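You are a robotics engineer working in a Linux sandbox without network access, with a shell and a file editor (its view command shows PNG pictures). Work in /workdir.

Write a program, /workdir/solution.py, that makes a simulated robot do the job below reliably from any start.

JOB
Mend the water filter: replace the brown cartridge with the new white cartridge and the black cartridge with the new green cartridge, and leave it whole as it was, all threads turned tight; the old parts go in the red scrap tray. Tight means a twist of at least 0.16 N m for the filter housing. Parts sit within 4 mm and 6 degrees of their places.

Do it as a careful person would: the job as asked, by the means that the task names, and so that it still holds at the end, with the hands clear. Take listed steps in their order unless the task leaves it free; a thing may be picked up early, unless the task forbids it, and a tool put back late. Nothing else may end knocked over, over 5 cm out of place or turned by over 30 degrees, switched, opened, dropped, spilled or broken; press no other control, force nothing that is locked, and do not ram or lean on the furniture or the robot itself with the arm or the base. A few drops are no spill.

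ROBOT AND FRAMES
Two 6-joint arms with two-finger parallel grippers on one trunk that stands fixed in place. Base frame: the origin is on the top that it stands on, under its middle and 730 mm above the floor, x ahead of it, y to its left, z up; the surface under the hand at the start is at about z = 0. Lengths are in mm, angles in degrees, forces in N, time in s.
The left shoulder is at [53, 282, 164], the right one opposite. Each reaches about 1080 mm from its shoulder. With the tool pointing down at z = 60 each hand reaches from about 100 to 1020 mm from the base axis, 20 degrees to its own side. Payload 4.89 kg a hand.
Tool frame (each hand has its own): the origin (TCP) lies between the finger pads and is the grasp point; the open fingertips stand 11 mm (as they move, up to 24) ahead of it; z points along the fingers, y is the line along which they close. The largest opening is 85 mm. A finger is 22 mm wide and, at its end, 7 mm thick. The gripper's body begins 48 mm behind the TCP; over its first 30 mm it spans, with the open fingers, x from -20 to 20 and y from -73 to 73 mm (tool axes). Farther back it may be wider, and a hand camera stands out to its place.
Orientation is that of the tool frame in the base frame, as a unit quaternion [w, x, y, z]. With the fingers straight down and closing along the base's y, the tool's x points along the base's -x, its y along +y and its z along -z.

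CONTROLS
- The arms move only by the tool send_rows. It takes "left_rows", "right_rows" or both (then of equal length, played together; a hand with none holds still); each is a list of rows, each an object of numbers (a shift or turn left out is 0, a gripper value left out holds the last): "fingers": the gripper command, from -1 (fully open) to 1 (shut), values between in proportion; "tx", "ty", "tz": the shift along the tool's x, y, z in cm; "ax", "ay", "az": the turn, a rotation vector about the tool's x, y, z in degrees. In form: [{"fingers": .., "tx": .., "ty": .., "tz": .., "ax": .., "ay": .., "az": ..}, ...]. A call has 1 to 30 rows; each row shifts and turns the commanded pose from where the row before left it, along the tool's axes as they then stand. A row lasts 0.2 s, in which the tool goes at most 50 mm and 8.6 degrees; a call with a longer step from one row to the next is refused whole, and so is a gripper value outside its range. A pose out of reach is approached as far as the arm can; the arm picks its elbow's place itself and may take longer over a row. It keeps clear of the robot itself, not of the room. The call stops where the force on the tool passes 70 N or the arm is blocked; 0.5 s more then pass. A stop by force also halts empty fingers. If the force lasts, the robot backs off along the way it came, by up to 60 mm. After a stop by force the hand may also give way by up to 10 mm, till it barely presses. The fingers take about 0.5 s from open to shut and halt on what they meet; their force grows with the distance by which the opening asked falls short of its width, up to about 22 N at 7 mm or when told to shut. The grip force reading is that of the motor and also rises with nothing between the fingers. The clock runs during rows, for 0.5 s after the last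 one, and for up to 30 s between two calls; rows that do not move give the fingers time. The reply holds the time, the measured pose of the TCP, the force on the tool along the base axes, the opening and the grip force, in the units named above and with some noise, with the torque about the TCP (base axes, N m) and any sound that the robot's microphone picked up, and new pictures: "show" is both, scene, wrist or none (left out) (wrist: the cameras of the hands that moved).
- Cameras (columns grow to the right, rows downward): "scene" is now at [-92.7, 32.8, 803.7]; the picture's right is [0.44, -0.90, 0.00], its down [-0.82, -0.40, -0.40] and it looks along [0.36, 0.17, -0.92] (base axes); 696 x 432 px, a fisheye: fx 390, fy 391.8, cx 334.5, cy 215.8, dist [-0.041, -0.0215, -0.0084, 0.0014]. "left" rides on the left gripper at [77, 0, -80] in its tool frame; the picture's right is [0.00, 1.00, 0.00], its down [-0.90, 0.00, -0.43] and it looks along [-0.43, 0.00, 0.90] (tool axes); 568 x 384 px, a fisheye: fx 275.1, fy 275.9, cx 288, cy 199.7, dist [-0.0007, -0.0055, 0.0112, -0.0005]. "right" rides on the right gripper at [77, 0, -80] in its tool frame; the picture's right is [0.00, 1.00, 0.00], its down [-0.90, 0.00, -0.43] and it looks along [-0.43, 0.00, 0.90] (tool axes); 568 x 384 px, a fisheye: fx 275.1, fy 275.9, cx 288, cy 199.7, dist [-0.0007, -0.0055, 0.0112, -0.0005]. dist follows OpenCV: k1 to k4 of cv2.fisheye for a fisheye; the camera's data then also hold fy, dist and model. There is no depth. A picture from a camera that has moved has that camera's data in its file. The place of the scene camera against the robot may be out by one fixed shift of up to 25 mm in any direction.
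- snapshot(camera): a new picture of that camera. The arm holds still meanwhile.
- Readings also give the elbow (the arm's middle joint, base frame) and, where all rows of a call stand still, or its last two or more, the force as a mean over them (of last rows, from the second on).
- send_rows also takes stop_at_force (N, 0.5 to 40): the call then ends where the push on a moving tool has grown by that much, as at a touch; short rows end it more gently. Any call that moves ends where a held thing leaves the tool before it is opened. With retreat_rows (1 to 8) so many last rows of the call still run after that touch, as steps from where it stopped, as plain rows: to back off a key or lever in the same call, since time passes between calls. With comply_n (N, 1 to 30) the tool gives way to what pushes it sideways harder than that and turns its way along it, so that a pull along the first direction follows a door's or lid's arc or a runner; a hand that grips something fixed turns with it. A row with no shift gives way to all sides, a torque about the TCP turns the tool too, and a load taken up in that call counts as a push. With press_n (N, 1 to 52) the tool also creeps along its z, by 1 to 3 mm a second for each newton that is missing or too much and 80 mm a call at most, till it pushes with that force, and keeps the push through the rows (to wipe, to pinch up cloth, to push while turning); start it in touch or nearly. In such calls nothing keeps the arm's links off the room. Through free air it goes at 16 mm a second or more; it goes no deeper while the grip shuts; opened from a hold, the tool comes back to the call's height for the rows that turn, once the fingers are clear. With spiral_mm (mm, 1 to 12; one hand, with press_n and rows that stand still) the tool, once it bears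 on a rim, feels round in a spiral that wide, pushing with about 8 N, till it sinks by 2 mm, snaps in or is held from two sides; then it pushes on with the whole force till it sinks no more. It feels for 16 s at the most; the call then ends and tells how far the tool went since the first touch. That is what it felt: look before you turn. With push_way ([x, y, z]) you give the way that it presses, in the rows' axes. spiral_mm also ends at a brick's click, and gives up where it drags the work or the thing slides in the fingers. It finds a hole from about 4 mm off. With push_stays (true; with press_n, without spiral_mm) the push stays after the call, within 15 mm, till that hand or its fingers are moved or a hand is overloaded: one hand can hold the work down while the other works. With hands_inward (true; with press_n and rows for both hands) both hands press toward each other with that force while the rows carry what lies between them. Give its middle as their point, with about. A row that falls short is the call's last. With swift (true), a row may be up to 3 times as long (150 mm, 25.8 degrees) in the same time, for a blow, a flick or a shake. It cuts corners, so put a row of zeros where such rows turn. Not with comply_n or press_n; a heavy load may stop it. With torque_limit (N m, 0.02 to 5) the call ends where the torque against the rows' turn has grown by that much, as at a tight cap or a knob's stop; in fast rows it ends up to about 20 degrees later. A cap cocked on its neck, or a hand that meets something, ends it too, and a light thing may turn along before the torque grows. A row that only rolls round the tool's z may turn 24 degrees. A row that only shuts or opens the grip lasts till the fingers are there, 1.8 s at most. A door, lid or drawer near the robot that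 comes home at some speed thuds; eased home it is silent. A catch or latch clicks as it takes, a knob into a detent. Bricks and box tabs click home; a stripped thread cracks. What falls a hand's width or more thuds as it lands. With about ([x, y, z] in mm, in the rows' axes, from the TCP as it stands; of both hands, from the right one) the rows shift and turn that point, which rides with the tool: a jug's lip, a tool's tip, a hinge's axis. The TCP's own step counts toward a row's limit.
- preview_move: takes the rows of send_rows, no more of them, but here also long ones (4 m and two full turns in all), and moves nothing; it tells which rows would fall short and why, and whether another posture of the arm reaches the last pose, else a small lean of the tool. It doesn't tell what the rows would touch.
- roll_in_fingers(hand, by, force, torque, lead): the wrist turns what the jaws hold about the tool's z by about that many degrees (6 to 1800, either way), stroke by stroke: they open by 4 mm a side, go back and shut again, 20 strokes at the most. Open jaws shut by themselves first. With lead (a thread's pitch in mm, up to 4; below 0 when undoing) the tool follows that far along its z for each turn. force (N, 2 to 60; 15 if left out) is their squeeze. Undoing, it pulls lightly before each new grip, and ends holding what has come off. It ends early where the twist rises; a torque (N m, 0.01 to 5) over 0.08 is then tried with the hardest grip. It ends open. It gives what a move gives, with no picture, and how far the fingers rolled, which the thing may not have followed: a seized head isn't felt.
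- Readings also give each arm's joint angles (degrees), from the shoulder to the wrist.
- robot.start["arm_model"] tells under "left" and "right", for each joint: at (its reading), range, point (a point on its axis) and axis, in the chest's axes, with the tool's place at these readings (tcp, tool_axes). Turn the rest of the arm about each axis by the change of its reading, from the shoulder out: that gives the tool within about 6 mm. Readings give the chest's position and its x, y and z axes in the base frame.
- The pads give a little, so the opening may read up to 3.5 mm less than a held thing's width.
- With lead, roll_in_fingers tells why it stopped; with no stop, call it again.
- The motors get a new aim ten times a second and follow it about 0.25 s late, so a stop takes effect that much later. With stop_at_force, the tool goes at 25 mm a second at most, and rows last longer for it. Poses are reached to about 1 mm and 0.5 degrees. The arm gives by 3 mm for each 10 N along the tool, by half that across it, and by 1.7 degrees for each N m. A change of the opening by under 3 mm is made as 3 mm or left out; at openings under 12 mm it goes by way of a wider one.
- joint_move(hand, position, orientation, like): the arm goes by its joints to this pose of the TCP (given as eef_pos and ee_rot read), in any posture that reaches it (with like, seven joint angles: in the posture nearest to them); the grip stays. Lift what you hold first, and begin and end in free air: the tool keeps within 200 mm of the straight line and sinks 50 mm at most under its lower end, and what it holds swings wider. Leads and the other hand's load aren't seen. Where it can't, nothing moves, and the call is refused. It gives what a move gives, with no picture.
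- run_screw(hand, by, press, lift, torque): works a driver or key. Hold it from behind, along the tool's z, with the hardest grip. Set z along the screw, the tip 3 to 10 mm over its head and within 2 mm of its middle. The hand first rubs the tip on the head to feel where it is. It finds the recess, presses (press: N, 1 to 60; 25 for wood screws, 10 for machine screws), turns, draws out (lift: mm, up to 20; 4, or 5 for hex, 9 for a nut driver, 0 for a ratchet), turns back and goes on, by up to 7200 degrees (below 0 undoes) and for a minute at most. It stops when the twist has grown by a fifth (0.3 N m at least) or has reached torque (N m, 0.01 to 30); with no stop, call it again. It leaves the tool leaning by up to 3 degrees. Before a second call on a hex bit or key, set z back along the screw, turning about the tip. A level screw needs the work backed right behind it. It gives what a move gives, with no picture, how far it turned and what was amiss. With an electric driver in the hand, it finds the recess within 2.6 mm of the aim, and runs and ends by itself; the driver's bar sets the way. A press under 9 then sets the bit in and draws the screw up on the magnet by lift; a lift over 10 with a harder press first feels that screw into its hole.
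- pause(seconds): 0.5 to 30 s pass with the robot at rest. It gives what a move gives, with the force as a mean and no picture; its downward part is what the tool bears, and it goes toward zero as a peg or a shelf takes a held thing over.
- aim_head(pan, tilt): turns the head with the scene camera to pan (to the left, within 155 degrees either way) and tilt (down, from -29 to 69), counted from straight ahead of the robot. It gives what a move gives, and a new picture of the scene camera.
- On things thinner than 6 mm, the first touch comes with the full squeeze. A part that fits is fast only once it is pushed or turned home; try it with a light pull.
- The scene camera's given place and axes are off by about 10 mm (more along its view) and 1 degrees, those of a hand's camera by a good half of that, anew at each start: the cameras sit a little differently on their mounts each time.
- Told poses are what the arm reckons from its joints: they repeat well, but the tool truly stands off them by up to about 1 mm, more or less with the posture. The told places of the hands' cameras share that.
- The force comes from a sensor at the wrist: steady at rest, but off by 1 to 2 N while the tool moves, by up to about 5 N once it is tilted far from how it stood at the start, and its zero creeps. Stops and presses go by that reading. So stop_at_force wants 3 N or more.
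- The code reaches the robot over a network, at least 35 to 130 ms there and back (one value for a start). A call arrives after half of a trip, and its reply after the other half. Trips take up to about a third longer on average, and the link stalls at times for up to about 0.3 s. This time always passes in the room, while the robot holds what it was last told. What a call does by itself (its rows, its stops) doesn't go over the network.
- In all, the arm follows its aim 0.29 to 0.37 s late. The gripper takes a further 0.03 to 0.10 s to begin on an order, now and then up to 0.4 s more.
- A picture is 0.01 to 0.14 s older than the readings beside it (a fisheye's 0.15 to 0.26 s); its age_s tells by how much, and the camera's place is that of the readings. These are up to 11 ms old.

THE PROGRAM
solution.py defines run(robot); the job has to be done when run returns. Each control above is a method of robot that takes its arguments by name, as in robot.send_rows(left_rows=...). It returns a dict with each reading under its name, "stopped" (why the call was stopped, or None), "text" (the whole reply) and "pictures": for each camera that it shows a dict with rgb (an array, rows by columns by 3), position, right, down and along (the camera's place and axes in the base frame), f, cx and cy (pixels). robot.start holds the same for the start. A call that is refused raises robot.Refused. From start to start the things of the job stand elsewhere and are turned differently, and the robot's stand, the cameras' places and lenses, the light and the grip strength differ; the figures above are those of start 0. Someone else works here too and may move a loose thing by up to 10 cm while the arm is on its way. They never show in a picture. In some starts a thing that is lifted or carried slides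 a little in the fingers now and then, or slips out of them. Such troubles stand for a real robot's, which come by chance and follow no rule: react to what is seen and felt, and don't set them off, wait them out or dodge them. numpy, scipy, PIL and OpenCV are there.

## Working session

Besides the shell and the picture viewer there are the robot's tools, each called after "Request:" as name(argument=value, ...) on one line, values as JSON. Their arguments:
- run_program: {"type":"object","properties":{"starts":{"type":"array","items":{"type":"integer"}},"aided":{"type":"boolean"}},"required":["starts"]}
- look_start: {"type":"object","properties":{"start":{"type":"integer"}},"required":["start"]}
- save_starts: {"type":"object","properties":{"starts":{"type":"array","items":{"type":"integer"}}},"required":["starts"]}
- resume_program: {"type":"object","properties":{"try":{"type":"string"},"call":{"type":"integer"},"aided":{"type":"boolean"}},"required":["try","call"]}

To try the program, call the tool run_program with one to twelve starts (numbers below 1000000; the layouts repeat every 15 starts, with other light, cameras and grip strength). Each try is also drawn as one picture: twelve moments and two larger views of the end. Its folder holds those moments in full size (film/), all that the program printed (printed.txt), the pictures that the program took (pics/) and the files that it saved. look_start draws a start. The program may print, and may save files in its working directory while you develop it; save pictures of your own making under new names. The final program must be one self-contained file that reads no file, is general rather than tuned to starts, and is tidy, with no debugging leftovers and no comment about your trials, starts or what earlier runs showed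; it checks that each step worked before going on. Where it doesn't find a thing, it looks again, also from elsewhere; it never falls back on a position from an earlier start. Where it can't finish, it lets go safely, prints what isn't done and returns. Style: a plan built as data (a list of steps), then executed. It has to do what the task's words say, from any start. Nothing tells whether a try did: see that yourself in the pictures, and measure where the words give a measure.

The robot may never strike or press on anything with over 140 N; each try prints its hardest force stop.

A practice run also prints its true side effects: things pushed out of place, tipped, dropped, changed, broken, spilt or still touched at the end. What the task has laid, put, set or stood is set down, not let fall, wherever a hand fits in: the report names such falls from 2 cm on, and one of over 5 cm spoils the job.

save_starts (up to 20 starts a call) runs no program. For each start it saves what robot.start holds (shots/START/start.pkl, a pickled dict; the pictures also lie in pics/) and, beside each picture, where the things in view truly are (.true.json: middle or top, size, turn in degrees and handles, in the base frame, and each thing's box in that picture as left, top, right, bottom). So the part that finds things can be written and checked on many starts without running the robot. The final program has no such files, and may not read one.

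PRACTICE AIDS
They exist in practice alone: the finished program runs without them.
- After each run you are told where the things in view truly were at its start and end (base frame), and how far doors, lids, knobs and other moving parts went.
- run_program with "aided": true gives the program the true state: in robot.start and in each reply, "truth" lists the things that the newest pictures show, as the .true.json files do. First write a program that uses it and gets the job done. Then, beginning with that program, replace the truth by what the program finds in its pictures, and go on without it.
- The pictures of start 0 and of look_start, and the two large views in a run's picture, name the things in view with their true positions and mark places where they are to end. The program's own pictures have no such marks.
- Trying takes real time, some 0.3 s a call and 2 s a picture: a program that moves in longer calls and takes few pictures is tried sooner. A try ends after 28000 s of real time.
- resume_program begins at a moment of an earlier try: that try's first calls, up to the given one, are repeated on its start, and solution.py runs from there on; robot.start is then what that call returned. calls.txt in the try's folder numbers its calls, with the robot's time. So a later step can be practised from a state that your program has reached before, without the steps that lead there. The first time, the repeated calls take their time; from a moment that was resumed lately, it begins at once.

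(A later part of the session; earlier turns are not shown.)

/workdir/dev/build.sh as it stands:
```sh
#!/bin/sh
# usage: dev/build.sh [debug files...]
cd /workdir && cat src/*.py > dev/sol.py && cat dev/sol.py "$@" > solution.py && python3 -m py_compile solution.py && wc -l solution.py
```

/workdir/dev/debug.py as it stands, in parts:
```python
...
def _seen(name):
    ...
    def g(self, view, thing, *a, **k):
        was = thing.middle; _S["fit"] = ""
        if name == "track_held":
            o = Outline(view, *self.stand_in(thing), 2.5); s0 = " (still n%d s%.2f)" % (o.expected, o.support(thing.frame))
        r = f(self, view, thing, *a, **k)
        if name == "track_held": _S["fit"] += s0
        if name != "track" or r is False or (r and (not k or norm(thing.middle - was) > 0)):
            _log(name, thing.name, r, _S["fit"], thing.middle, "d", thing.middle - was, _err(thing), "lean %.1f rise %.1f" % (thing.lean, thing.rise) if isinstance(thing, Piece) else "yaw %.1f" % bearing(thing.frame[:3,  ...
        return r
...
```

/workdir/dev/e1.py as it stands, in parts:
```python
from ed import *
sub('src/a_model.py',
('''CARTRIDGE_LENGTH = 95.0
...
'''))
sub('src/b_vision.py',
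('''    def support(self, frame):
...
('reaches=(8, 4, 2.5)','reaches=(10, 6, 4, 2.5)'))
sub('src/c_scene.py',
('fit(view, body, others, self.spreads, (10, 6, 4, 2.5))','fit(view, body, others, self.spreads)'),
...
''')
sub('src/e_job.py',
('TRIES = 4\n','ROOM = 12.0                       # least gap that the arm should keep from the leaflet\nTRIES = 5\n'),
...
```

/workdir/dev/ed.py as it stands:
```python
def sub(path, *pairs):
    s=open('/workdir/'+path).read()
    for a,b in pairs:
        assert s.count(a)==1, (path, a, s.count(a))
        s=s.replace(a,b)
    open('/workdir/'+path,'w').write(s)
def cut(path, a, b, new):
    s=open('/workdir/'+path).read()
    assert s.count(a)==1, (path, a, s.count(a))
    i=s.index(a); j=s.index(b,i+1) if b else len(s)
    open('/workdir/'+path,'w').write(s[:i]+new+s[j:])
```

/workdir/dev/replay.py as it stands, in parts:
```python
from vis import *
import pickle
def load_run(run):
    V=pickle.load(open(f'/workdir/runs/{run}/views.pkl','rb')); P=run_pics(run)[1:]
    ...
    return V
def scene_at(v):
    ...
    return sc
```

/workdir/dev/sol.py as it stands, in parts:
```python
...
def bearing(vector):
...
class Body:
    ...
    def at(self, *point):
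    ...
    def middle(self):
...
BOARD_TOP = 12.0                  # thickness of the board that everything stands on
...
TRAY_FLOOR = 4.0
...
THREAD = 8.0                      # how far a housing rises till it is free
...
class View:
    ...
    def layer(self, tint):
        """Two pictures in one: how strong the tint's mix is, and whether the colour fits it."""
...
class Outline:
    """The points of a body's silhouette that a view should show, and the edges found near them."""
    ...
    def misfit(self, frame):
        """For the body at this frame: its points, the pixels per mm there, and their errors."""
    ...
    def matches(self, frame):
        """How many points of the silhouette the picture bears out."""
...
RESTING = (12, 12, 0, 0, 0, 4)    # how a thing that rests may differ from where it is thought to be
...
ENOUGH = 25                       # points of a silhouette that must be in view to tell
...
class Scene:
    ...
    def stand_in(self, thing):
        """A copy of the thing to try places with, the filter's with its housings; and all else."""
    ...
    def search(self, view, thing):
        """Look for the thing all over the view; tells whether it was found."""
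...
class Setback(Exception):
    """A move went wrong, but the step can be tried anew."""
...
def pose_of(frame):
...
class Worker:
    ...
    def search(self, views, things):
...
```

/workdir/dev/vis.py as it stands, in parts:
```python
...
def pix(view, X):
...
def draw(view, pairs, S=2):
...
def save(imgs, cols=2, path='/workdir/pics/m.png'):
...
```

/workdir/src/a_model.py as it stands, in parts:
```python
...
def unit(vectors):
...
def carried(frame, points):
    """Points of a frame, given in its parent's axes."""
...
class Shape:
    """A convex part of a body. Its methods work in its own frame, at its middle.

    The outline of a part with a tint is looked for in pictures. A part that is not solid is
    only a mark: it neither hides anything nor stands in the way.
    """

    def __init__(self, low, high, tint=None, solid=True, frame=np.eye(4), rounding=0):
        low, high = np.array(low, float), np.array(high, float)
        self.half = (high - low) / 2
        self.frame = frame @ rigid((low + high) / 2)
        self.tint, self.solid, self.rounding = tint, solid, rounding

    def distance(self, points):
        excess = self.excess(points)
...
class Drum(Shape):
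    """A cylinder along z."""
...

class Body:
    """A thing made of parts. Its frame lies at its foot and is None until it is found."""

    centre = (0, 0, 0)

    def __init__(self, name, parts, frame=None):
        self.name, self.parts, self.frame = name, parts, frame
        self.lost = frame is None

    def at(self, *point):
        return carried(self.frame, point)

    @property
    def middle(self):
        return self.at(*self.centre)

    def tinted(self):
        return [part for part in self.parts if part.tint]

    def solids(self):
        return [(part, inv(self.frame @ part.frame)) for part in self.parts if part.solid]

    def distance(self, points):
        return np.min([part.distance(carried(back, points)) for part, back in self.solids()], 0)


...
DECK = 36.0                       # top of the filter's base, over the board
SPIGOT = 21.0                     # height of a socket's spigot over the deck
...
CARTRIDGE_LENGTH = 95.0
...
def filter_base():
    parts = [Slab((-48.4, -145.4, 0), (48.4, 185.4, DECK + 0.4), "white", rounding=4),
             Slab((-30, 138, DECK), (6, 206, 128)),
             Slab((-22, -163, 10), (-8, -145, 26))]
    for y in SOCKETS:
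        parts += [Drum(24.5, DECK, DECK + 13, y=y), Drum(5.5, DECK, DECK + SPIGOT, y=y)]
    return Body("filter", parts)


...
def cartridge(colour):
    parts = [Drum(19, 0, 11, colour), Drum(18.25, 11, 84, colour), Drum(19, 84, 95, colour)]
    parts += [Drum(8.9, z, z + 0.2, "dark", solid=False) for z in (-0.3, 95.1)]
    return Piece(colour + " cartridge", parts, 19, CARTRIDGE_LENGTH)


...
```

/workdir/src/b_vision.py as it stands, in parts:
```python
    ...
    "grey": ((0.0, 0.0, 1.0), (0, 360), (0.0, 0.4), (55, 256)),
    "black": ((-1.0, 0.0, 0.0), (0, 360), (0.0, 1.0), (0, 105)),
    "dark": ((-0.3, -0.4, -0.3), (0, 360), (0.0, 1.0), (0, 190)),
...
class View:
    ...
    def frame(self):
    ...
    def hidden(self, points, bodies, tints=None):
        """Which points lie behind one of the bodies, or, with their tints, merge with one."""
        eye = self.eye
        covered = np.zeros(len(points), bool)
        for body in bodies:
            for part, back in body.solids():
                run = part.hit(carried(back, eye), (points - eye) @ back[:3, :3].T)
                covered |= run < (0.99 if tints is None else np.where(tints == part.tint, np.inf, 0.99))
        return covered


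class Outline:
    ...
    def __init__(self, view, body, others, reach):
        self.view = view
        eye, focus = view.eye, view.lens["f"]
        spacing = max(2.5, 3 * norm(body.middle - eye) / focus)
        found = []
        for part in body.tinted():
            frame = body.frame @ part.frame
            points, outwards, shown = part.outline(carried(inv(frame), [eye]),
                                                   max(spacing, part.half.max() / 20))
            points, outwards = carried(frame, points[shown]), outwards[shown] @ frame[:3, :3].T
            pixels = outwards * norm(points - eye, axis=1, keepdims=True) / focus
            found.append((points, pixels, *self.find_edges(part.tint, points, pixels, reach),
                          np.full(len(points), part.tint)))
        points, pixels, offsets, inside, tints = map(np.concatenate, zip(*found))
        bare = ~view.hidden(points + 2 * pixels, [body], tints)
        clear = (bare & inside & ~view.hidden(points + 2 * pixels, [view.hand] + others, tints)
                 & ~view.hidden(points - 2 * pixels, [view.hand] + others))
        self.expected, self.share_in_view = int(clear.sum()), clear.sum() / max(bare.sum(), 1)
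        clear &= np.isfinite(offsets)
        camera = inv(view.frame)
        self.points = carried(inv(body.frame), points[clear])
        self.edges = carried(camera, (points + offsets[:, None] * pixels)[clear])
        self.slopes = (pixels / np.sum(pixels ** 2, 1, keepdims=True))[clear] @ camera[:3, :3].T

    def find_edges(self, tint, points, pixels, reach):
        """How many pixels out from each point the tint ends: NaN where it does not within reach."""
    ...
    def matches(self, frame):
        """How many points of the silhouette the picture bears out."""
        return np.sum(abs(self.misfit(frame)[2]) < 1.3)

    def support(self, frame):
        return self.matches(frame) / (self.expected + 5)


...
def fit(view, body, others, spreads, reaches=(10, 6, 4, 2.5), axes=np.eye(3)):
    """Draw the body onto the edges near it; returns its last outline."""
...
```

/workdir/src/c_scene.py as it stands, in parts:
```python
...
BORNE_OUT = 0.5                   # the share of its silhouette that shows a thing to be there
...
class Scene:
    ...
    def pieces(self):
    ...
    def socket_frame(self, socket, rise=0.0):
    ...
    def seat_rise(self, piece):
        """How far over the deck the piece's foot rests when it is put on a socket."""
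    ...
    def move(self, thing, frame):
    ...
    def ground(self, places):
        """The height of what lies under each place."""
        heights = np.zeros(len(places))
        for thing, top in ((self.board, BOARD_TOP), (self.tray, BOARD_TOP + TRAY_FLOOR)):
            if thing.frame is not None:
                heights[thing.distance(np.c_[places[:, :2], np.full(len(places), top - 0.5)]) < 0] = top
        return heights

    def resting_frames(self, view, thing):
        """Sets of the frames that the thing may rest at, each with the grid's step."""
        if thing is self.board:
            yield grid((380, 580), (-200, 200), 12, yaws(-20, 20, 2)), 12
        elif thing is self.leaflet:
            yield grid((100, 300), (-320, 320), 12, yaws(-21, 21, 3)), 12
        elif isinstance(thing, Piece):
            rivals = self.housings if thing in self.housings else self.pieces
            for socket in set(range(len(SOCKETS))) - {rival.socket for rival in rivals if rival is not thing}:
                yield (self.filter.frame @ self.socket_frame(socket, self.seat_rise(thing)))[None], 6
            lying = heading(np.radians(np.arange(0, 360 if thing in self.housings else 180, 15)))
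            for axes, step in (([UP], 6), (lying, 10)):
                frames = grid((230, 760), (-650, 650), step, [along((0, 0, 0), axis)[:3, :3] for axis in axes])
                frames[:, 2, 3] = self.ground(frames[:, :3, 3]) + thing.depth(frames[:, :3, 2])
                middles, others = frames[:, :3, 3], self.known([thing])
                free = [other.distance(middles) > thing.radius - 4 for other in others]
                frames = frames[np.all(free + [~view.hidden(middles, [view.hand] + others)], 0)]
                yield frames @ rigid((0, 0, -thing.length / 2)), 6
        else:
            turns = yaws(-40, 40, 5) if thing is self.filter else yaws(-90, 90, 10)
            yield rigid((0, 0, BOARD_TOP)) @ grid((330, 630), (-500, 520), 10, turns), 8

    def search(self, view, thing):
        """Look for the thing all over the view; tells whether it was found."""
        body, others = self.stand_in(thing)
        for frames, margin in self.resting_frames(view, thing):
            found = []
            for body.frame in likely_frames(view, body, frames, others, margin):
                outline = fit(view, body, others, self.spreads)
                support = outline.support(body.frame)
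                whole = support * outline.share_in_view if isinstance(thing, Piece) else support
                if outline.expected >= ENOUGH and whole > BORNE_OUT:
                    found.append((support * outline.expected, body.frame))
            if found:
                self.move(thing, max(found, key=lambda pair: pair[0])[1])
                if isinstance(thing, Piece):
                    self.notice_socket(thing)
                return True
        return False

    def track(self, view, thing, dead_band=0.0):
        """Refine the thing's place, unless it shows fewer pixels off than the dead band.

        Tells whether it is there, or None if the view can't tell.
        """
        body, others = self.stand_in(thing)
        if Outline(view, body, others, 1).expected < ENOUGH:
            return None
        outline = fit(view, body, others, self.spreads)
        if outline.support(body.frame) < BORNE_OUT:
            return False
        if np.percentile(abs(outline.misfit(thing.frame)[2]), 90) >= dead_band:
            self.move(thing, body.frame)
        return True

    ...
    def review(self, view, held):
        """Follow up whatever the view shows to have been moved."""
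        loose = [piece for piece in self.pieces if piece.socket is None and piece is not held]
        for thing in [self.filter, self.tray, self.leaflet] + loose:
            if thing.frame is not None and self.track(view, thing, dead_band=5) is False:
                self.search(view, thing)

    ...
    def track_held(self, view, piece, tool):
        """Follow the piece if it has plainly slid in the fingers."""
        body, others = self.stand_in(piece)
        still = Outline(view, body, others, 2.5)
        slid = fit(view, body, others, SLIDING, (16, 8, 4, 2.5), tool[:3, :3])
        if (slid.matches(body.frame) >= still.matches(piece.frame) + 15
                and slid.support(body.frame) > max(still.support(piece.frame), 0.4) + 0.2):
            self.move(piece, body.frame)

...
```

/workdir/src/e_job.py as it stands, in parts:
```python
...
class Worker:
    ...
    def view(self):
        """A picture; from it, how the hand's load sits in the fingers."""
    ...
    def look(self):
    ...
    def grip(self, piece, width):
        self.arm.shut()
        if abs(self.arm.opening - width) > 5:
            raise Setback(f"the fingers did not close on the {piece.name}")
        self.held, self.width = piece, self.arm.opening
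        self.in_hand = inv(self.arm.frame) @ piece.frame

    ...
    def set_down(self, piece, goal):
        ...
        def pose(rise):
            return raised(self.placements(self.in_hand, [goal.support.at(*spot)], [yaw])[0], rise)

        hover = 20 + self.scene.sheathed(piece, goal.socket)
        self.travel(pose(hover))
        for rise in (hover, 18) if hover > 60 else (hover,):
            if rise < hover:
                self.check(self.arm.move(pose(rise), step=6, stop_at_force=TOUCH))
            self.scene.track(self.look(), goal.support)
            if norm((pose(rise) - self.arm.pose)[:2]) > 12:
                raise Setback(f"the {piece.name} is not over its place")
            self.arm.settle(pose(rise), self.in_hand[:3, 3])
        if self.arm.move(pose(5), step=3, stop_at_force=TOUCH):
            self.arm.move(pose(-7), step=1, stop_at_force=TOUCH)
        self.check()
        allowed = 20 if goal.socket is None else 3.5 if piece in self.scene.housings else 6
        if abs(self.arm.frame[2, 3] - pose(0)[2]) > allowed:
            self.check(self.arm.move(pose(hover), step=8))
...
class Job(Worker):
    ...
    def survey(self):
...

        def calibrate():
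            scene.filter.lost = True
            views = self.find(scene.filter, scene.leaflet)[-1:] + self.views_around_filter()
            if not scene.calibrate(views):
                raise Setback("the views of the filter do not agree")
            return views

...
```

View /workdir/pics/m.png

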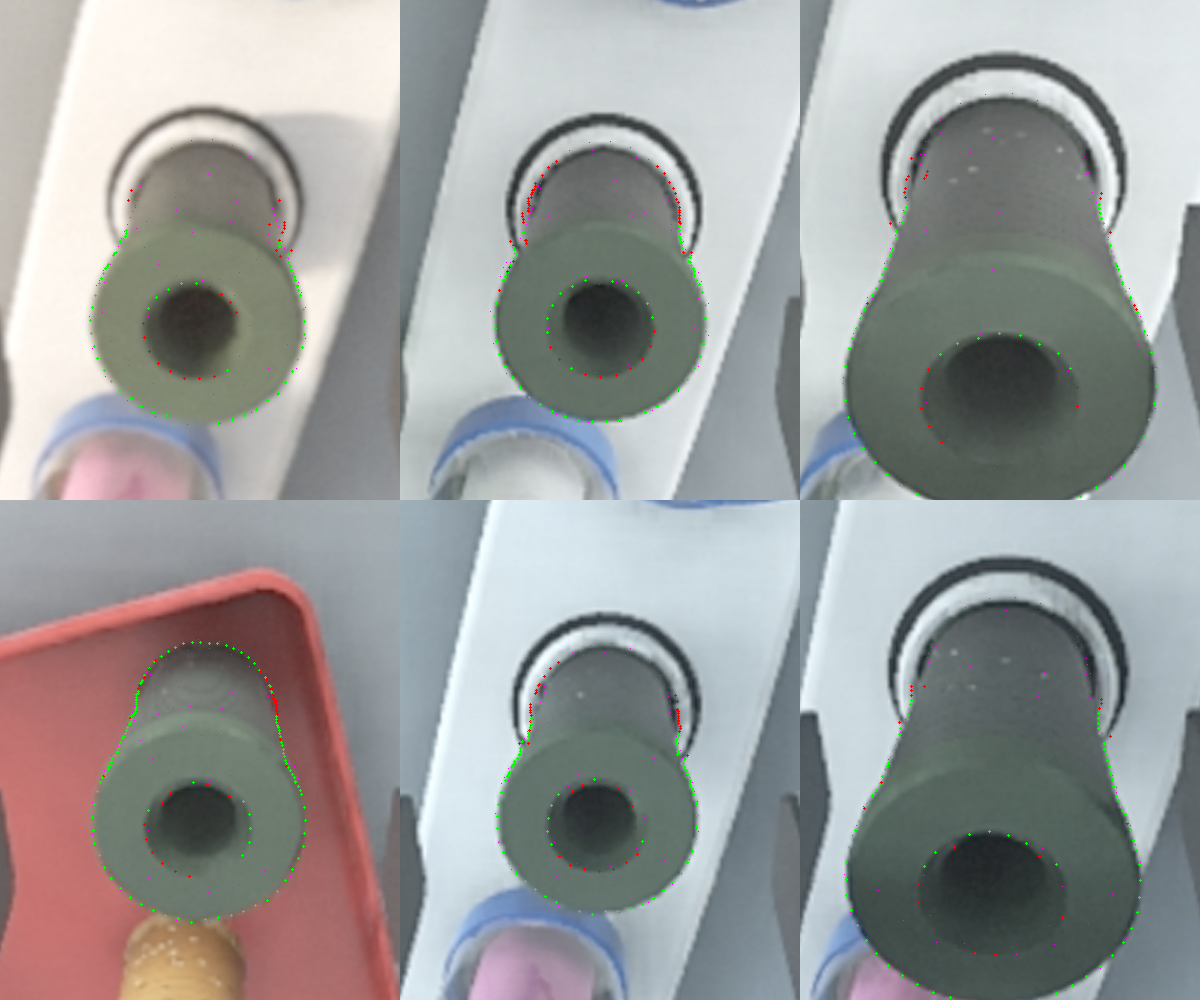

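```bash
cd /workdir/dev && cat > t_sup.py <<'E'
"""support and error of pieces in close views of aided runs"""
from replay import *
import collections
R=collections.defaultdict(list)
for run in sys.argv[1:] or ('013_start1','014_start2','014_start3','014_start7','016_start2','016_start3','016_start6'):
    for v in load_run(run):
        if 'board' not in v['things'] or not v['truth']: continue
        sc=scene_at(v)
        for p in sc.pieces:
            if p.frame is None or p.name==v['held'] or norm(p.middle-v['view'].eye)>260: continue
            n='filter housing' if p in sc.housings else p.name
            T=[t for t in v['truth'] if t['name']==n and norm(p.middle-t['centre'])<5]
            if not T: continue
            if p not in sc.housings and any(norm((h.middle-p.middle)[:2])<30 for h in sc.housings): continue
            b,o=sc.stand_in(p); O=fit(v['view'],b,o,RESTING if p.socket is None else (3,3,4,0,0,0))
            if O.share_in_view<0.5: continue
            e=b.middle-T[0]['centre']
            R[(n.split()[0],'sock' if p.socket is not None else 'free')].append((O.support(b.frame),O.expected,norm(e[:2]),abs(e[2])))
        v['view'].layers={}
for k in sorted(R):
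    a=np.array(R[k]); print(k,len(a),'support min/5/50',np.percentile(a[:,0],[0,5,50]),'n min/50',np.percentile(a[:,1],[0,50]),'xy 50/95/max',np.percentile(a[:,2],[50,95,100]),'z 95/max',np.percentile(a[:,3],[95,100]))
E
python3 t_sup.py; cat > e2.py <<'E'
from ed import *
sub('src/a_model.py',
('''class Body:
''','''class Bore(Drum):
    """The mark of a dark hole, of which only the lip on the eye's side shows sharply."""

    def __init__(self, radius, level):
        super().__init__(radius, level - 0.1, level + 0.1, "dark", solid=False)

    def outline(self, eyes, spacing):
        points, outwards, shown = super().outline(eyes, spacing)
        return points, outwards, shown & (np.sum(points[..., :2] * eyes[:, None, :2], -1) > 0)


class Body:
'''),
('''    parts += [Drum(8.9, z, z + 0.2, "dark", solid=False) for z in (-0.3, 95.1)]
''','''    parts += [Bore(8.9, -0.2), Bore(8.9, CARTRIDGE_LENGTH + 0.2)]
'''))
sub('src/b_vision.py',
('''            points, outwards = carried(frame, points[shown]), outwards[shown] @ frame[:3, :3].T
''','''            points, outwards = carried(frame, points[shown]), outwards[shown] @ frame[:3, :3].T
            apart = np.unique(np.round(unit(points - eye) * focus / 3), return_index=True, axis=0)[1]
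            points, outwards = points[apart], outwards[apart]
'''))
E
python3 e2.py && ./build.sh dev/debug.py && echo AFTER && python3 t_sup.py
```

```text
('black', 'free') 9 support min/5/50 [0.44 0.44 0.5 ] n min/50 [144. 148.] xy 50/95/max [0.72 1.61 1.78] z 95/max [0.5 0.5]
('black', 'sock') 12 support min/5/50 [0.38 0.39 0.51] n min/50 [131.  142.5] xy 50/95/max [0.79 1.33 1.44] z 95/max [2.6  2.88]
('brown', 'free') 10 support min/5/50 [0.75 0.77 0.85] n min/50 [ 89.  165.5] xy 50/95/max [0.8  1.15 1.2 ] z 95/max [0.5 0.5]
('brown', 'sock') 22 support min/5/50 [0.78 0.81 0.84] n min/50 [102. 125.] xy 50/95/max [1.14 2.18 2.41] z 95/max [0.84 0.99]
('filter', 'free') 53 support min/5/50 [0.67 0.7  0.88] n min/50 [ 68. 118.] xy 50/95/max [1.16 2.68 2.98] z 95/max [0.  1.8]
('filter', 'sock') 250 support min/5/50 [0.47 0.61 0.82] n min/50 [ 66. 101.] xy 50/95/max [1.11 2.27 2.73] z 95/max [0.84 1.67]
('green', 'free') 39 support min/5/50 [0.7  0.81 0.88] n min/50 [ 77. 165.] xy 50/95/max [1.14 2.14 3.03] z 95/max [0.5 0.5]
('green', 'sock') 3 support min/5/50 [0.81 0.81 0.86] n min/50 [136. 138.] xy 50/95/max [1.14 1.41 1.44] z 95/max [0.81 0.84]
('white', 'free') 17 support min/5/50 [0.58 0.63 0.77] n min/50 [ 89. 150.] xy 50/95/max [0.85 1.36 1.99] z 95/max [0.5 0.5]
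('white', 'sock') 2 support min/5/50 [0.92 0.92 0.92] n min/50 [80.  86.5] xy 50/95/max [0.75 0.77 0.77] z 95/max [2.47 2.51]
1615 solution.py
AFTER
('black', 'free') 9 support min/5/50 [0.49 0.51 0.6 ] n min/50 [83. 89.] xy 50/95/max [0.74 1.6  1.7 ] z 95/max [0.5 0.5]
('black', 'sock') 12 support min/5/50 [0.48 0.49 0.59] n min/50 [84. 95.] xy 50/95/max [0.79 1.29 1.47] z 95/max [1.18 1.22]
('brown', 'free') 9 support min/5/50 [0.76 0.78 0.84] n min/50 [ 66. 111.] xy 50/95/max [0.82 1.16 1.19] z 95/max [0.5 0.5]
('brown', 'sock') 22 support min/5/50 [0.78 0.81 0.89] n min/50 [79. 95.] xy 50/95/max [1.15 2.23 2.4 ] z 95/max [0.65 0.78]
('filter', 'free') 53 support min/5/50 [0.65 0.68 0.87] n min/50 [ 61. 102.] xy 50/95/max [1.15 2.7  2.97] z 95/max [0.  1.8]
('filter', 'sock') 250 support min/5/50 [0.51 0.64 0.81] n min/50 [63. 93.] xy 50/95/max [1.12 2.26 2.73] z 95/max [0.88 1.67]
('green', 'free') 38 support min/5/50 [0.75 0.82 0.88] n min/50 [ 57. 120.] xy 50/95/max [1.18 2.07 2.92] z 95/max [0.5 0.5]
('green', 'sock') 3 support min/5/50 [0.82 0.83 0.88] n min/50 [96. 96.] xy 50/95/max [1.18 1.41 1.44] z 95/max [0.45 0.46]
('white', 'free') 17 support min/5/50 [0.67 0.69 0.78] n min/50 [ 77. 111.] xy 50/95/max [0.84 1.41 1.92] z 95/max [0.5 0.5]
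('white', 'sock') 2 support min/5/50 [0.92 0.92 0.92] n min/50 [66. 68.] xy 50/95/max [0.68 0.68 0.68] z 95/max [2.24 2.27]
```

```bash
cd /workdir/dev && cat > t_black.py <<'E'
from replay import *
ims=[]
for run in ('013_start1','016_start2','016_start3','016_start6'):
    n=0
    for v in load_run(run):
        if 'black cartridge' not in v['things']: continue
        sc=scene_at(v); p=sc.cartridges['black']
        if p.name==v['held'] or norm(p.middle-v['view'].eye)>260 or any(norm((h.middle-p.middle)[:2])<30 for h in sc.housings): continue
        b,o=sc.stand_in(p); O=fit(v['view'],b,o,RESTING if p.socket is None else (3,3,4,0,0,0))
        if O.share_in_view<0.5 or O.support(b.frame)>0.6: continue
        e=O.misfit(b.frame)[2]; z=O.points[:,2]; r=np.hypot(*O.points[:,:2].T)
        print(run,v['t'],p.socket,'exp',O.expected,'found',len(e),'ok',O.matches(b.frame),*['%s n%d m%.1f s%.1f|'%(nm,s.sum(),np.median(e[s]),e[s].std()) for nm,s in (('foot',z<12),('low',(z>=12)&(z<45)),('up',(z>=45)&(z<83)),('cap',(z>=83)&(r>15)),('bore',r<15)) if s.any()])
        if n<2:
            u=pix(v['view'],b.middle); x,y=(u*3).astype(int)
            im=draw(v['view'],[(b,o)],3); f=cv2.resize(v['view'].layer('black')[...,1],None,fx=3,fy=3); im=(255*(im/255)**0.6).astype(np.uint8); im[...,2]=np.where(f>0.5,im[...,2],255)
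            ims.append(np.pad(im,((300,300),(300,300),(0,0)))[y+50:y+550,x+100:x+500]); n+=1
save(ims,4)
E
python3 t_black.py
```

```text
013_start1 426.4 1 exp 94 found 82 ok 57 foot n5 m-3.0 s0.4| low n10 m-2.9 s1.6| up n14 m-0.3 s1.0| cap n43 m0.1 s0.6| bore n10 m1.3 s1.3|
016_start2 415.1 1 exp 94 found 85 ok 57 foot n9 m-2.8 s0.3| low n7 m-2.5 s0.6| up n15 m-0.4 s0.8| cap n43 m0.1 s0.7| bore n11 m1.6 s1.2|
016_start3 413.1 1 exp 79 found 18 ok 9 low n4 m0.2 s0.6| cap n12 m0.0 s1.6| bore n2 m-1.6 s0.5|
016_start3 417.0 None exp 93 found 85 ok 48 foot n20 m-2.9 s0.2| low n3 m-3.0 s0.1| up n8 m-0.4 s0.8| cap n43 m-0.2 s0.7| bore n11 m1.4 s1.0|
016_start3 430.8 1 exp 95 found 86 ok 60 foot n11 m-2.6 s0.5| low n7 m-2.7 s0.2| up n14 m-0.2 s1.2| cap n43 m0.2 s0.6| bore n11 m-0.2 s1.2|
016_start6 436.7 1 exp 92 found 64 ok 51 foot n4 m-2.8 s0.3| low n1 m-3.1 s0.0| up n11 m-0.5 s1.1| cap n38 m0.1 s0.6| bore n10 m0.4 s1.4|
016_start6 440.8 None exp 89 found 77 ok 50 foot n15 m-2.6 s0.2| low n6 m-2.5 s1.7| up n8 m-0.3 s0.6| cap n40 m0.1 s0.6| bore n8 m0.3 s1.1|
016_start6 455.0 1 exp 95 found 63 ok 50 foot n5 m-3.2 s0.1| low n2 m-1.9 s0.4| up n7 m0.2 s1.2| cap n40 m0.1 s0.5| bore n9 m-0.2 s1.2|
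016_start6 472.7 1 exp 96 found 63 ok 48 foot n4 m-3.0 s0.1| low n3 m-2.1 s0.3| up n7 m-0.9 s1.1| cap n40 m0.1 s0.6| bore n9 m0.0 s1.1|
016_start6 476.8 None exp 88 found 73 ok 50 foot n13 m-2.3 s0.4| low n4 m-2.9 s0.2| up n6 m0.1 s0.7| cap n41 m0.1 s0.5| bore n9 m0.4 s1.1|
016_start6 490.2 1 exp 84 found 62 ok 53 low n2 m-1.4 s0.9| up n8 m-0.6 s0.8| cap n43 m0.1 s0.5| bore n9 m0.1 s1.2|
016_start6 494.4 None exp 84 found 73 ok 48 foot n14 m-2.6 s0.4| low n4 m-2.6 s0.5| up n5 m0.3 s0.6| cap n40 m0.0 s0.6| bore n10 m0.8 s1.1|
016_start6 507.8 1 exp 90 found 66 ok 51 foot n5 m-3.0 s0.7| low n5 m-2.2 s0.9| up n6 m-0.3 s1.2| cap n41 m0.1 s0.5| bore n9 m0.0 s1.2|
```

View /workdir/pics/m.png

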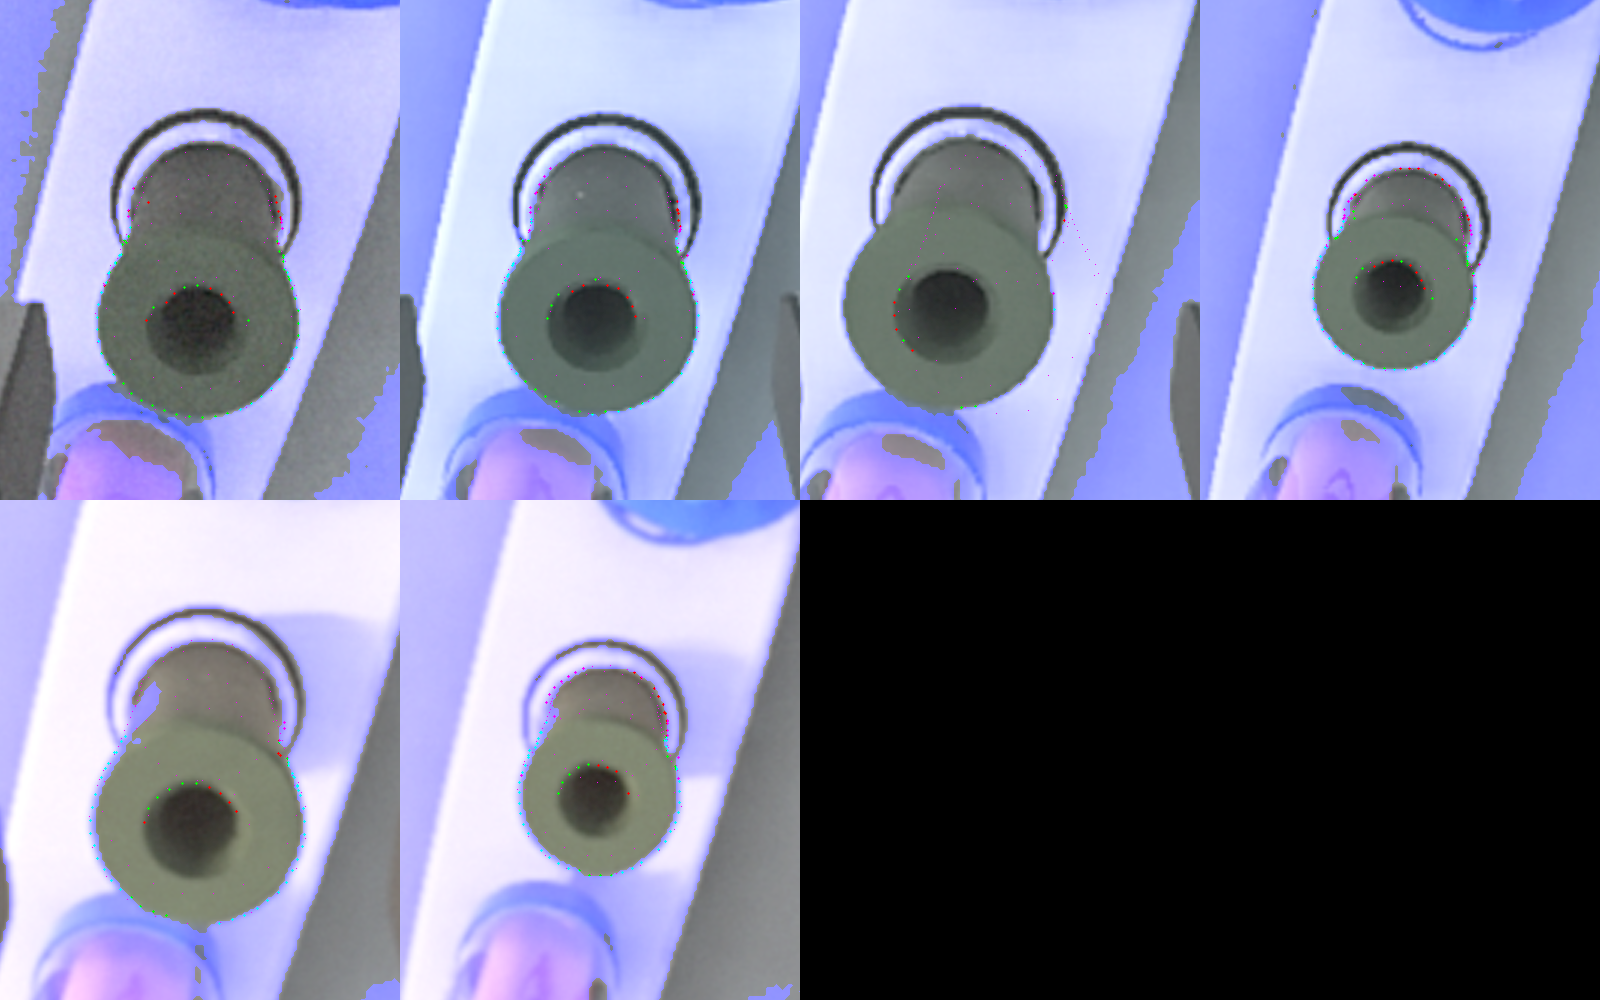

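```bash
cd /workdir/dev && cat > e3.py <<'E'
from ed import *
sub('src/a_model.py',
('''    only a mark: it neither hides anything nor stands in the way.
    """
''','''    only a mark: it neither hides anything nor stands in the way. Edges of its own tint, or of
    one that it blends with, can't be made out in front of it.
    """

    blends = None
'''),
('''        parts += [Drum(24.5, DECK, DECK + 13, y=y), Drum(5.5, DECK, DECK + SPIGOT, y=y)]
''','''        collar = Drum(24.5, DECK, DECK + 13, y=y)
        collar.blends = "black"
        parts += [collar, Drum(5.5, DECK, DECK + SPIGOT, y=y)]
'''))
sub('src/b_vision.py',
('''                covered |= run < (0.99 if tints is None else np.where(tints == part.tint, np.inf, 0.99))
''','''                alike = tints is not None and (tints == part.tint) | (tints == part.blends)
                covered |= run < np.where(alike, np.inf, 0.99)
'''),
('(0.0, 1.0), (0, 105))','(0.0, 1.0), (0, 125))'))
E
python3 e3.py && ./build.sh dev/debug.py && python3 t_sup.py | grep -E "black|filter"; cd ..; for r in 016_start3 016_start6 016_start2; do echo $r; grep -E "track (filter|leaflet|scrap)|search " runs/$r/log.txt | awk '{print}' | python3 -c "
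import sys,re
for l in sys.stdin:
    m=re.search(r' d \[([^\]]*)\]',l)
    if not m or max(abs(float(x)) for x in m[1].split())>2.5 or 'False' in l: print(l.strip()[:150])
" | tail -n +8; done
```

```text
1621 solution.py
('black', 'free') 6 support min/5/50 [0.7  0.7  0.73] n min/50 [51.  82.5] xy 50/95/max [0.96 1.64 1.7 ] z 95/max [0.5 0.5]
('black', 'sock') 7 support min/5/50 [0.74 0.75 0.78] n min/50 [57. 60.] xy 50/95/max [0.64 1.4  1.49] z 95/max [0.7  0.82]
('filter', 'free') 53 support min/5/50 [0.65 0.68 0.87] n min/50 [ 61. 102.] xy 50/95/max [1.15 2.7  2.97] z 95/max [0.  1.8]
('filter', 'sock') 250 support min/5/50 [0.51 0.64 0.81] n min/50 [63. 93.] xy 50/95/max [1.12 2.26 2.73] z 95/max [0.88 1.67]
016_start3
track scrap tray True n95 s0.66 [475.1 271.2  12. ] d [5.  0.9 0. ] err [0.1 1.2] tilt 0 yaw 0.7
search View leaflet -> True cpu 0.4
track filter True n44 s0.67 [465.7 -63.1  12. ] d [-6.9  2.1  0. ] err [-8.2  1.9] tilt 0 yaw 90.0 yaw 2.6
track filter True n206 s0.84 [473.8 -65.4  12. ] d [ 8.1 -2.3  0. ] err [ 0.7 -0.4] tilt 0 yaw 90.0 yaw 0.2
search View black cartridge -> False cpu 1.5
search View black cartridge -> True cpu 0.0
search View black cartridge -> True cpu 0.1
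search View leaflet -> True cpu 0.4
016_start6
track scrap tray True n101 s0.77 [475.3 271.5  12. ] d [4.9 0.8 0. ] err [0.3 1.5] tilt 0 yaw 0.7
search View leaflet -> True cpu 0.5
search View black cartridge -> False cpu 1.5
search View black cartridge -> True cpu 0.1
search View black cartridge -> False cpu 1.5
search View black cartridge -> True cpu 0.0
search View black cartridge -> False cpu 1.4
search View black cartridge -> True cpu 0.1
search View black cartridge -> False cpu 1.5
search View black cartridge -> True cpu 0.0
search View leaflet -> True cpu 0.5
016_start2
track filter True n48 s0.79 [471.3  29.6  12. ] d [-3.5 -5.8  0. ] err [-3.5 -5.4] tilt 0 yaw 90.0 yaw -0.4
track scrap tray True n95 s0.90 [473.7 369.2  12. ] d [-3.7  0.3  0. ] err [-1.3 -0.8] tilt 0 yaw -0.3
track filter True n233 s0.86 [476.3  35.3  12. ] d [5.  5.7 0. ] err [1.5 0.3] tilt 0 yaw 90.0 yaw -0.6
```

```bash
cd /workdir/dev && cat > t_rev.py <<'E'
from replay import *
import collections
names={'filter':'water filter base','scrap tray':'red scrap tray','leaflet':'filter leaflet'}
R=collections.defaultdict(list)
for run in ('016_start2','016_start3','016_start6'):
    for v in load_run(run):
        if 'board' not in v['things'] or not v['truth']: continue
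        sc=scene_at(v)
        for th in (sc.filter,sc.tray,sc.leaflet):
            T=[t for t in v['truth'] if t['name']==names[th.name]]
            if not T: continue
            b,o=sc.stand_in(th); O0=Outline(v['view'],b,o,1)
            if O0.expected<ENOUGH: continue
            O=fit(v['view'],b,o,RESTING); m=b.at(0,21,63) if th is sc.filter else b.middle
            R[th.name].append((O0.share_in_view,O.expected,O.support(b.frame),norm((m-T[0]['centre'])[:2])))
        v['view'].layers={}
for k,a in R.items():
    a=np.array(a); print(k)
    for lo,hi in ((0,.15),(.15,.25),(.25,.35),(.35,.5),(.5,.7),(.7,1.1)):
        s=a[(a[:,0]>=lo)&(a[:,0]<hi)]
        if len(s): print('  share',lo,hi,len(s),'n',np.median(s[:,1]),'support min/50',np.percentile(s[:,2],[0,50]),'err 50/max',np.percentile(s[:,3],[50,100]))
E
python3 t_rev.py
```

```text
filter
  share 0 0.15 2 n 29.0 support min/50 [0.68 0.76] err 50/max [2.96 4.21]
  share 0.15 0.25 9 n 41.0 support min/50 [0.66 0.78] err 50/max [2.18 8.43]
  share 0.25 0.35 17 n 65.0 support min/50 [0.62 0.81] err 50/max [2.58 6.46]
  share 0.35 0.5 29 n 112.0 support min/50 [0.62 0.85] err 50/max [1.65 5.89]
  share 0.5 0.7 35 n 199.0 support min/50 [0.73 0.83] err 50/max [1.58 3.99]
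  share 0.7 1.1 68 n 251.5 support min/50 [0.7  0.86] err 50/max [1.14 2.15]
leaflet
  share 0.15 0.25 43 n 29.0 support min/50 [0.74 0.85] err 50/max [3.64 7.13]
  share 0.25 0.35 30 n 40.0 support min/50 [0.85 0.89] err 50/max [3.67 5.72]
  share 0.35 0.5 12 n 53.0 support min/50 [0.83 0.91] err 50/max [3.4  5.65]
  share 0.5 0.7 6 n 72.0 support min/50 [0.87 0.94] err 50/max [3.16 3.52]
  share 0.7 1.1 4 n 99.5 support min/50 [0.93 0.95] err 50/max [1.1  1.76]
scrap tray
  share 0.25 0.35 3 n 42.0 support min/50 [0.73 0.79] err 50/max [3.9  5.34]
  share 0.35 0.5 9 n 47.0 support min/50 [0.79 0.84] err 50/max [4.31 5.26]
  share 0.5 0.7 3 n 95.0 support min/50 [0.66 0.86] err 50/max [1.25 1.55]
  share 0.7 1.1 10 n 97.0 support min/50 [0.77 0.89] err 50/max [2.57 5.02]
```

```bash
cd /workdir/dev && cat > e4.py <<'E'
from ed import *
cut('src/c_scene.py','    def track(self','    def calibrate','''    def in_view(self, view, thing, share=0.0):
        """Whether enough of the thing's silhouette should show to tell where it is."""
        outline = Outline(view, *self.stand_in(thing), 1)
        return outline.expected >= ENOUGH and outline.share_in_view >= share

    def track(self, view, thing, dead_band=0.0):
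        """Tells whether the thing is there; refines its place if it shows so many pixels off."""
        body, others = self.stand_in(thing)
        outline = fit(view, body, others, self.spreads)
        if outline.expected < ENOUGH or outline.support(body.frame) < BORNE_OUT:
            return False
        if np.percentile(abs(outline.misfit(thing.frame)[2]), 90) >= dead_band:
            self.move(thing, body.frame)
        return True

''')
sub('src/c_scene.py',
('''            if thing.frame is not None and self.track(view, thing, dead_band=5) is False:
''','''            if not thing.lost and self.in_view(view, thing, 0.35) and not self.track(view, thing, 5):
'''),
('''                whole = support * outline.share_in_view if isinstance(thing, Piece) else support
''','''                by_chance = isinstance(thing, Piece) and len(frames) > 1
                whole = support * outline.share_in_view if by_chance else support
'''))
sub('src/e_job.py',
('''            self.scene.track(self.look(), goal.support)
''','''            view = self.look()
            if goal.socket is not None and not self.scene.track(view, goal.support):
                goal.support.lost = True
                raise Setback("the filter is not where it was")
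'''))
sub('dev/debug.py',('''(r and (not k or norm(thing.middle - was) > 0))''','''(r and (not a or norm(thing.middle - was) > 0))'''))
E
python3 e4.py && ./build.sh dev/debug.py && cat > t_find.py <<'E'
"""search for each piece in views from well above; compare with truth"""
from replay import *
import collections
R=collections.defaultdict(list)
for run in sys.argv[1:]:
    for v in load_run(run):
        if 'board' not in v['things'] or not v['truth'] or v['tool'][2,3]<280: continue
        for k in range(7):
            sc=scene_at(v); p=sc.pieces[k]
            if p.frame is None or p.name==v['held']: continue
            if p not in sc.housings and any(norm((h.middle-p.middle)[:2])<30 and h.frame[2,3]<100 for h in sc.housings): continue
            n='filter housing' if p in sc.housings else p.name; was=p.middle; on=p.socket is not None or abs(was[2]-96)<3
            vis=sc.in_view(v['view'],p); p.lost=True; p.socket=None
            ok=sc.search(v['view'],p); e=norm(p.middle-was)
            r='WRONG' if ok and e>12 else 'ok' if ok else 'miss' if vis else 'unseen'
            R[(n.split()[0],on)].append(r)
            if r in('WRONG','miss'): print(run,v['t'],pose_of(v['tool']).round(),p.name,r,was.round(),p.middle.round())
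        v['view'].layers={}
for k in sorted(R): print(k,dict(collections.Counter(R[k])))
E
timeout 560 python3 t_find.py 016_start3 016_start6
```

```text
1625 solution.py
016_start3 385.8 [ 472.  -65.  311. -190.    0.] housing 3 miss [472.  25. 111.] [472.  25. 111.]
016_start3 385.8 [ 472.  -65.  311. -190.    0.] black cartridge WRONG [473. -65.  96.] [677. 180.  19.]
016_start3 541.1 [ 475.  -65.  295. -255.    0.] housing 1 miss [ 474. -156.  111.] [ 474. -156.  111.]
016_start3 541.1 [ 475.  -65.  295. -255.    0.] brown cartridge miss [463. 257.  64.] [463. 257.  64.]
016_start3 541.1 [ 475.  -65.  295. -255.    0.] black cartridge WRONG [541. 230.  64.] [676.  98.  19.]
016_start6 99.7 [ 474. -155.  311. -190.   -0.] housing 2 miss [473. -65. 111.] [473. -65. 111.]
016_start6 181.1 [ 371. -100.  400.   -0.   20.] housing 3 miss [474.  26. 111.] [474.  26. 111.]
016_start6 242.4 [ 474. -156.  296.  -75.    0.] housing 2 miss [473. -65. 111.] [473. -65. 111.]
016_start6 410.3 [ 473.  -66.  311. -190.   -0.] housing 1 miss [ 473. -155.  111.] [ 473. -155.  111.]
016_start6 410.3 [ 473.  -66.  311. -190.   -0.] housing 3 miss [473.  25. 111.] [473.  25. 111.]
016_start6 410.3 [ 473.  -66.  311. -190.   -0.] black cartridge WRONG [473. -65.  96.] [678. 221.  19.]
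016_start6 448.1 [430. -59. 430.   0.   5.] green cartridge miss [ 614. -253.   60.] [ 614. -253.   60.]
016_start6 465.6 [430. -60. 430.  -0.   5.] green cartridge miss [ 614. -253.   60.] [ 614. -253.   60.]
016_start6 483.2 [429. -59. 430.  -0.   5.] green cartridge miss [ 614. -253.   60.] [ 614. -253.   60.]
016_start6 500.9 [430. -60. 430.   0.   5.] green cartridge miss [ 614. -253.   60.] [ 614. -253.   60.]
016_start6 534.0 [370. -99. 400.  -0.  20.] housing 3 miss [473.  24. 111.] [473.  24. 111.]
016_start6 534.0 [370. -99. 400.  -0.  20.] black cartridge WRONG [473. -66.  96.] [294.  85.  19.]
('black', np.False_) {'WRONG': 1, 'ok': 2}
('black', True) {'WRONG': 3, 'ok': 5}
('brown', np.False_) {'ok': 12, 'unseen': 2, 'miss': 1}
('brown', True) {'unseen': 2}
('filter', np.False_) {'ok': 8}
('filter', True) {'ok': 17, 'unseen': 11, 'miss': 8}
('green', np.False_) {'unseen': 3, 'ok': 7, 'miss': 4}
('green', True) {'unseen': 1}
('white', np.False_) {'ok': 3, 'unseen': 1}
('white', True) {'unseen': 2}
```

```bash
cd /workdir/dev && cat > e5.py <<'E'
from ed import *
sub('src/b_vision.py',
('''        clear &= np.isfinite(offsets)
        camera = inv(view.frame)
''','''        camera = inv(view.frame)
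        sectors = np.int64(bearing(camera[:3, :3] @ pixels.T) // 45) % 8
        self.due = np.bincount(sectors[clear], minlength=8)
        clear &= np.isfinite(offsets)
        self.sectors = sectors[clear]
'''),
('''        """How many points of the silhouette the picture bears out."""
        return np.sum(abs(self.misfit(frame)[2]) < 1.3)

    def support(self, frame):
        return self.matches(frame) / (self.expected + 5)
''','''        """How many points of the silhouette the picture bears out, for each way that they face."""
        return np.bincount(self.sectors[abs(self.misfit(frame)[2]) < 1.3], minlength=8)

    def support(self, frame):
        return self.matches(frame).sum() / (self.expected + 5)

    def support_all_round(self, frame):
        """A stricter measure, which two long edges alone or a mostly hidden body can't meet."""
        evenly = np.mean(self.matches(frame) / np.maximum(self.due, 1))
        return min(evenly, self.support(frame) * self.share_in_view)
'''))
sub('src/c_scene.py',
('''                yield (self.filter.frame @ self.socket_frame(socket, self.seat_rise(thing)))[None], 6
''','''                rises = np.linspace(0, THREAD if thing in self.housings else SPIGOT, 3)
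                yield self.filter.frame @ [self.socket_frame(socket, rise) for rise in rises], 6
'''),
('''                by_chance = isinstance(thing, Piece) and len(frames) > 1
                whole = support * outline.share_in_view if by_chance else support
''','''                anywhere = isinstance(thing, Piece) and len(frames) > 3
                whole = outline.support_all_round(body.frame) if anywhere else support
'''),
('''        for thing, top in ((self.board, BOARD_TOP), (self.tray, BOARD_TOP + TRAY_FLOOR)):
            if thing.frame is not None:
''','''        for thing, top in zip((self.board, self.tray, self.filter), BOARD_TOP + np.r_[0, TRAY_FLOOR, DECK]):
            if thing.frame is not None:
'''),
('''slid.matches(body.frame) >= still.matches(piece.frame) + 15''','''slid.matches(body.frame).sum() >= still.matches(piece.frame).sum() + 15'''))
sub('src/e_job.py',
('''            raise Setback(f"the fingers did not close on the {piece.name}")
''','''            piece.lost = True
            raise Setback(f"the fingers did not close on the {piece.name}")
'''))
E
python3 e5.py && ./build.sh dev/debug.py && timeout 560 python3 t_find.py 016_start3 016_start6
```

```text
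1635 solution.py
016_start3 89.5 [ 473. -156.  311. -190.   -0.] white cartridge miss [ 618. -317.   60.] [ 618. -317.   60.]
016_start3 385.8 [ 472.  -65.  311. -190.    0.] black cartridge WRONG [473. -65.  96.] [677. 180.  19.]
016_start3 541.1 [ 475.  -65.  295. -255.    0.] housing 1 miss [ 474. -156.  111.] [ 474. -156.  111.]
016_start3 541.1 [ 475.  -65.  295. -255.    0.] brown cartridge miss [463. 257.  64.] [463. 257.  64.]
016_start3 541.1 [ 475.  -65.  295. -255.    0.] black cartridge WRONG [541. 230.  64.] [676.  98.  19.]
016_start6 181.1 [ 371. -100.  400.   -0.   20.] housing 3 miss [474.  26. 111.] [474.  26. 111.]
016_start6 242.4 [ 474. -156.  296.  -75.    0.] housing 2 miss [473. -65. 111.] [473. -65. 111.]
016_start6 410.3 [ 473.  -66.  311. -190.   -0.] housing 1 miss [ 473. -155.  111.] [ 473. -155.  111.]
016_start6 448.1 [430. -59. 430.   0.   5.] green cartridge miss [ 614. -253.   60.] [ 614. -253.   60.]
016_start6 465.6 [430. -60. 430.  -0.   5.] green cartridge miss [ 614. -253.   60.] [ 614. -253.   60.]
016_start6 483.2 [429. -59. 430.  -0.   5.] green cartridge miss [ 614. -253.   60.] [ 614. -253.   60.]
016_start6 500.9 [430. -60. 430.   0.   5.] green cartridge miss [ 614. -253.   60.] [ 614. -253.   60.]
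016_start6 534.0 [370. -99. 400.  -0.  20.] housing 3 miss [473.  24. 111.] [473.  24. 111.]
016_start6 534.0 [370. -99. 400.  -0.  20.] black cartridge WRONG [473. -66.  96.] [ 645. -659.   19.]
('black', np.False_) {'WRONG': 1, 'ok': 2}
('black', True) {'WRONG': 2, 'ok': 5, 'unseen': 1}
('brown', np.False_) {'ok': 12, 'unseen': 2, 'miss': 1}
('brown', True) {'unseen': 1, 'ok': 1}
('filter', np.False_) {'ok': 8}
('filter', True) {'ok': 20, 'unseen': 11, 'miss': 5}
('green', np.False_) {'unseen': 3, 'ok': 7, 'miss': 4}
('green', True) {'unseen': 1}
('white', np.False_) {'miss': 1, 'unseen': 1, 'ok': 2}
('white', True) {'unseen': 2}
```

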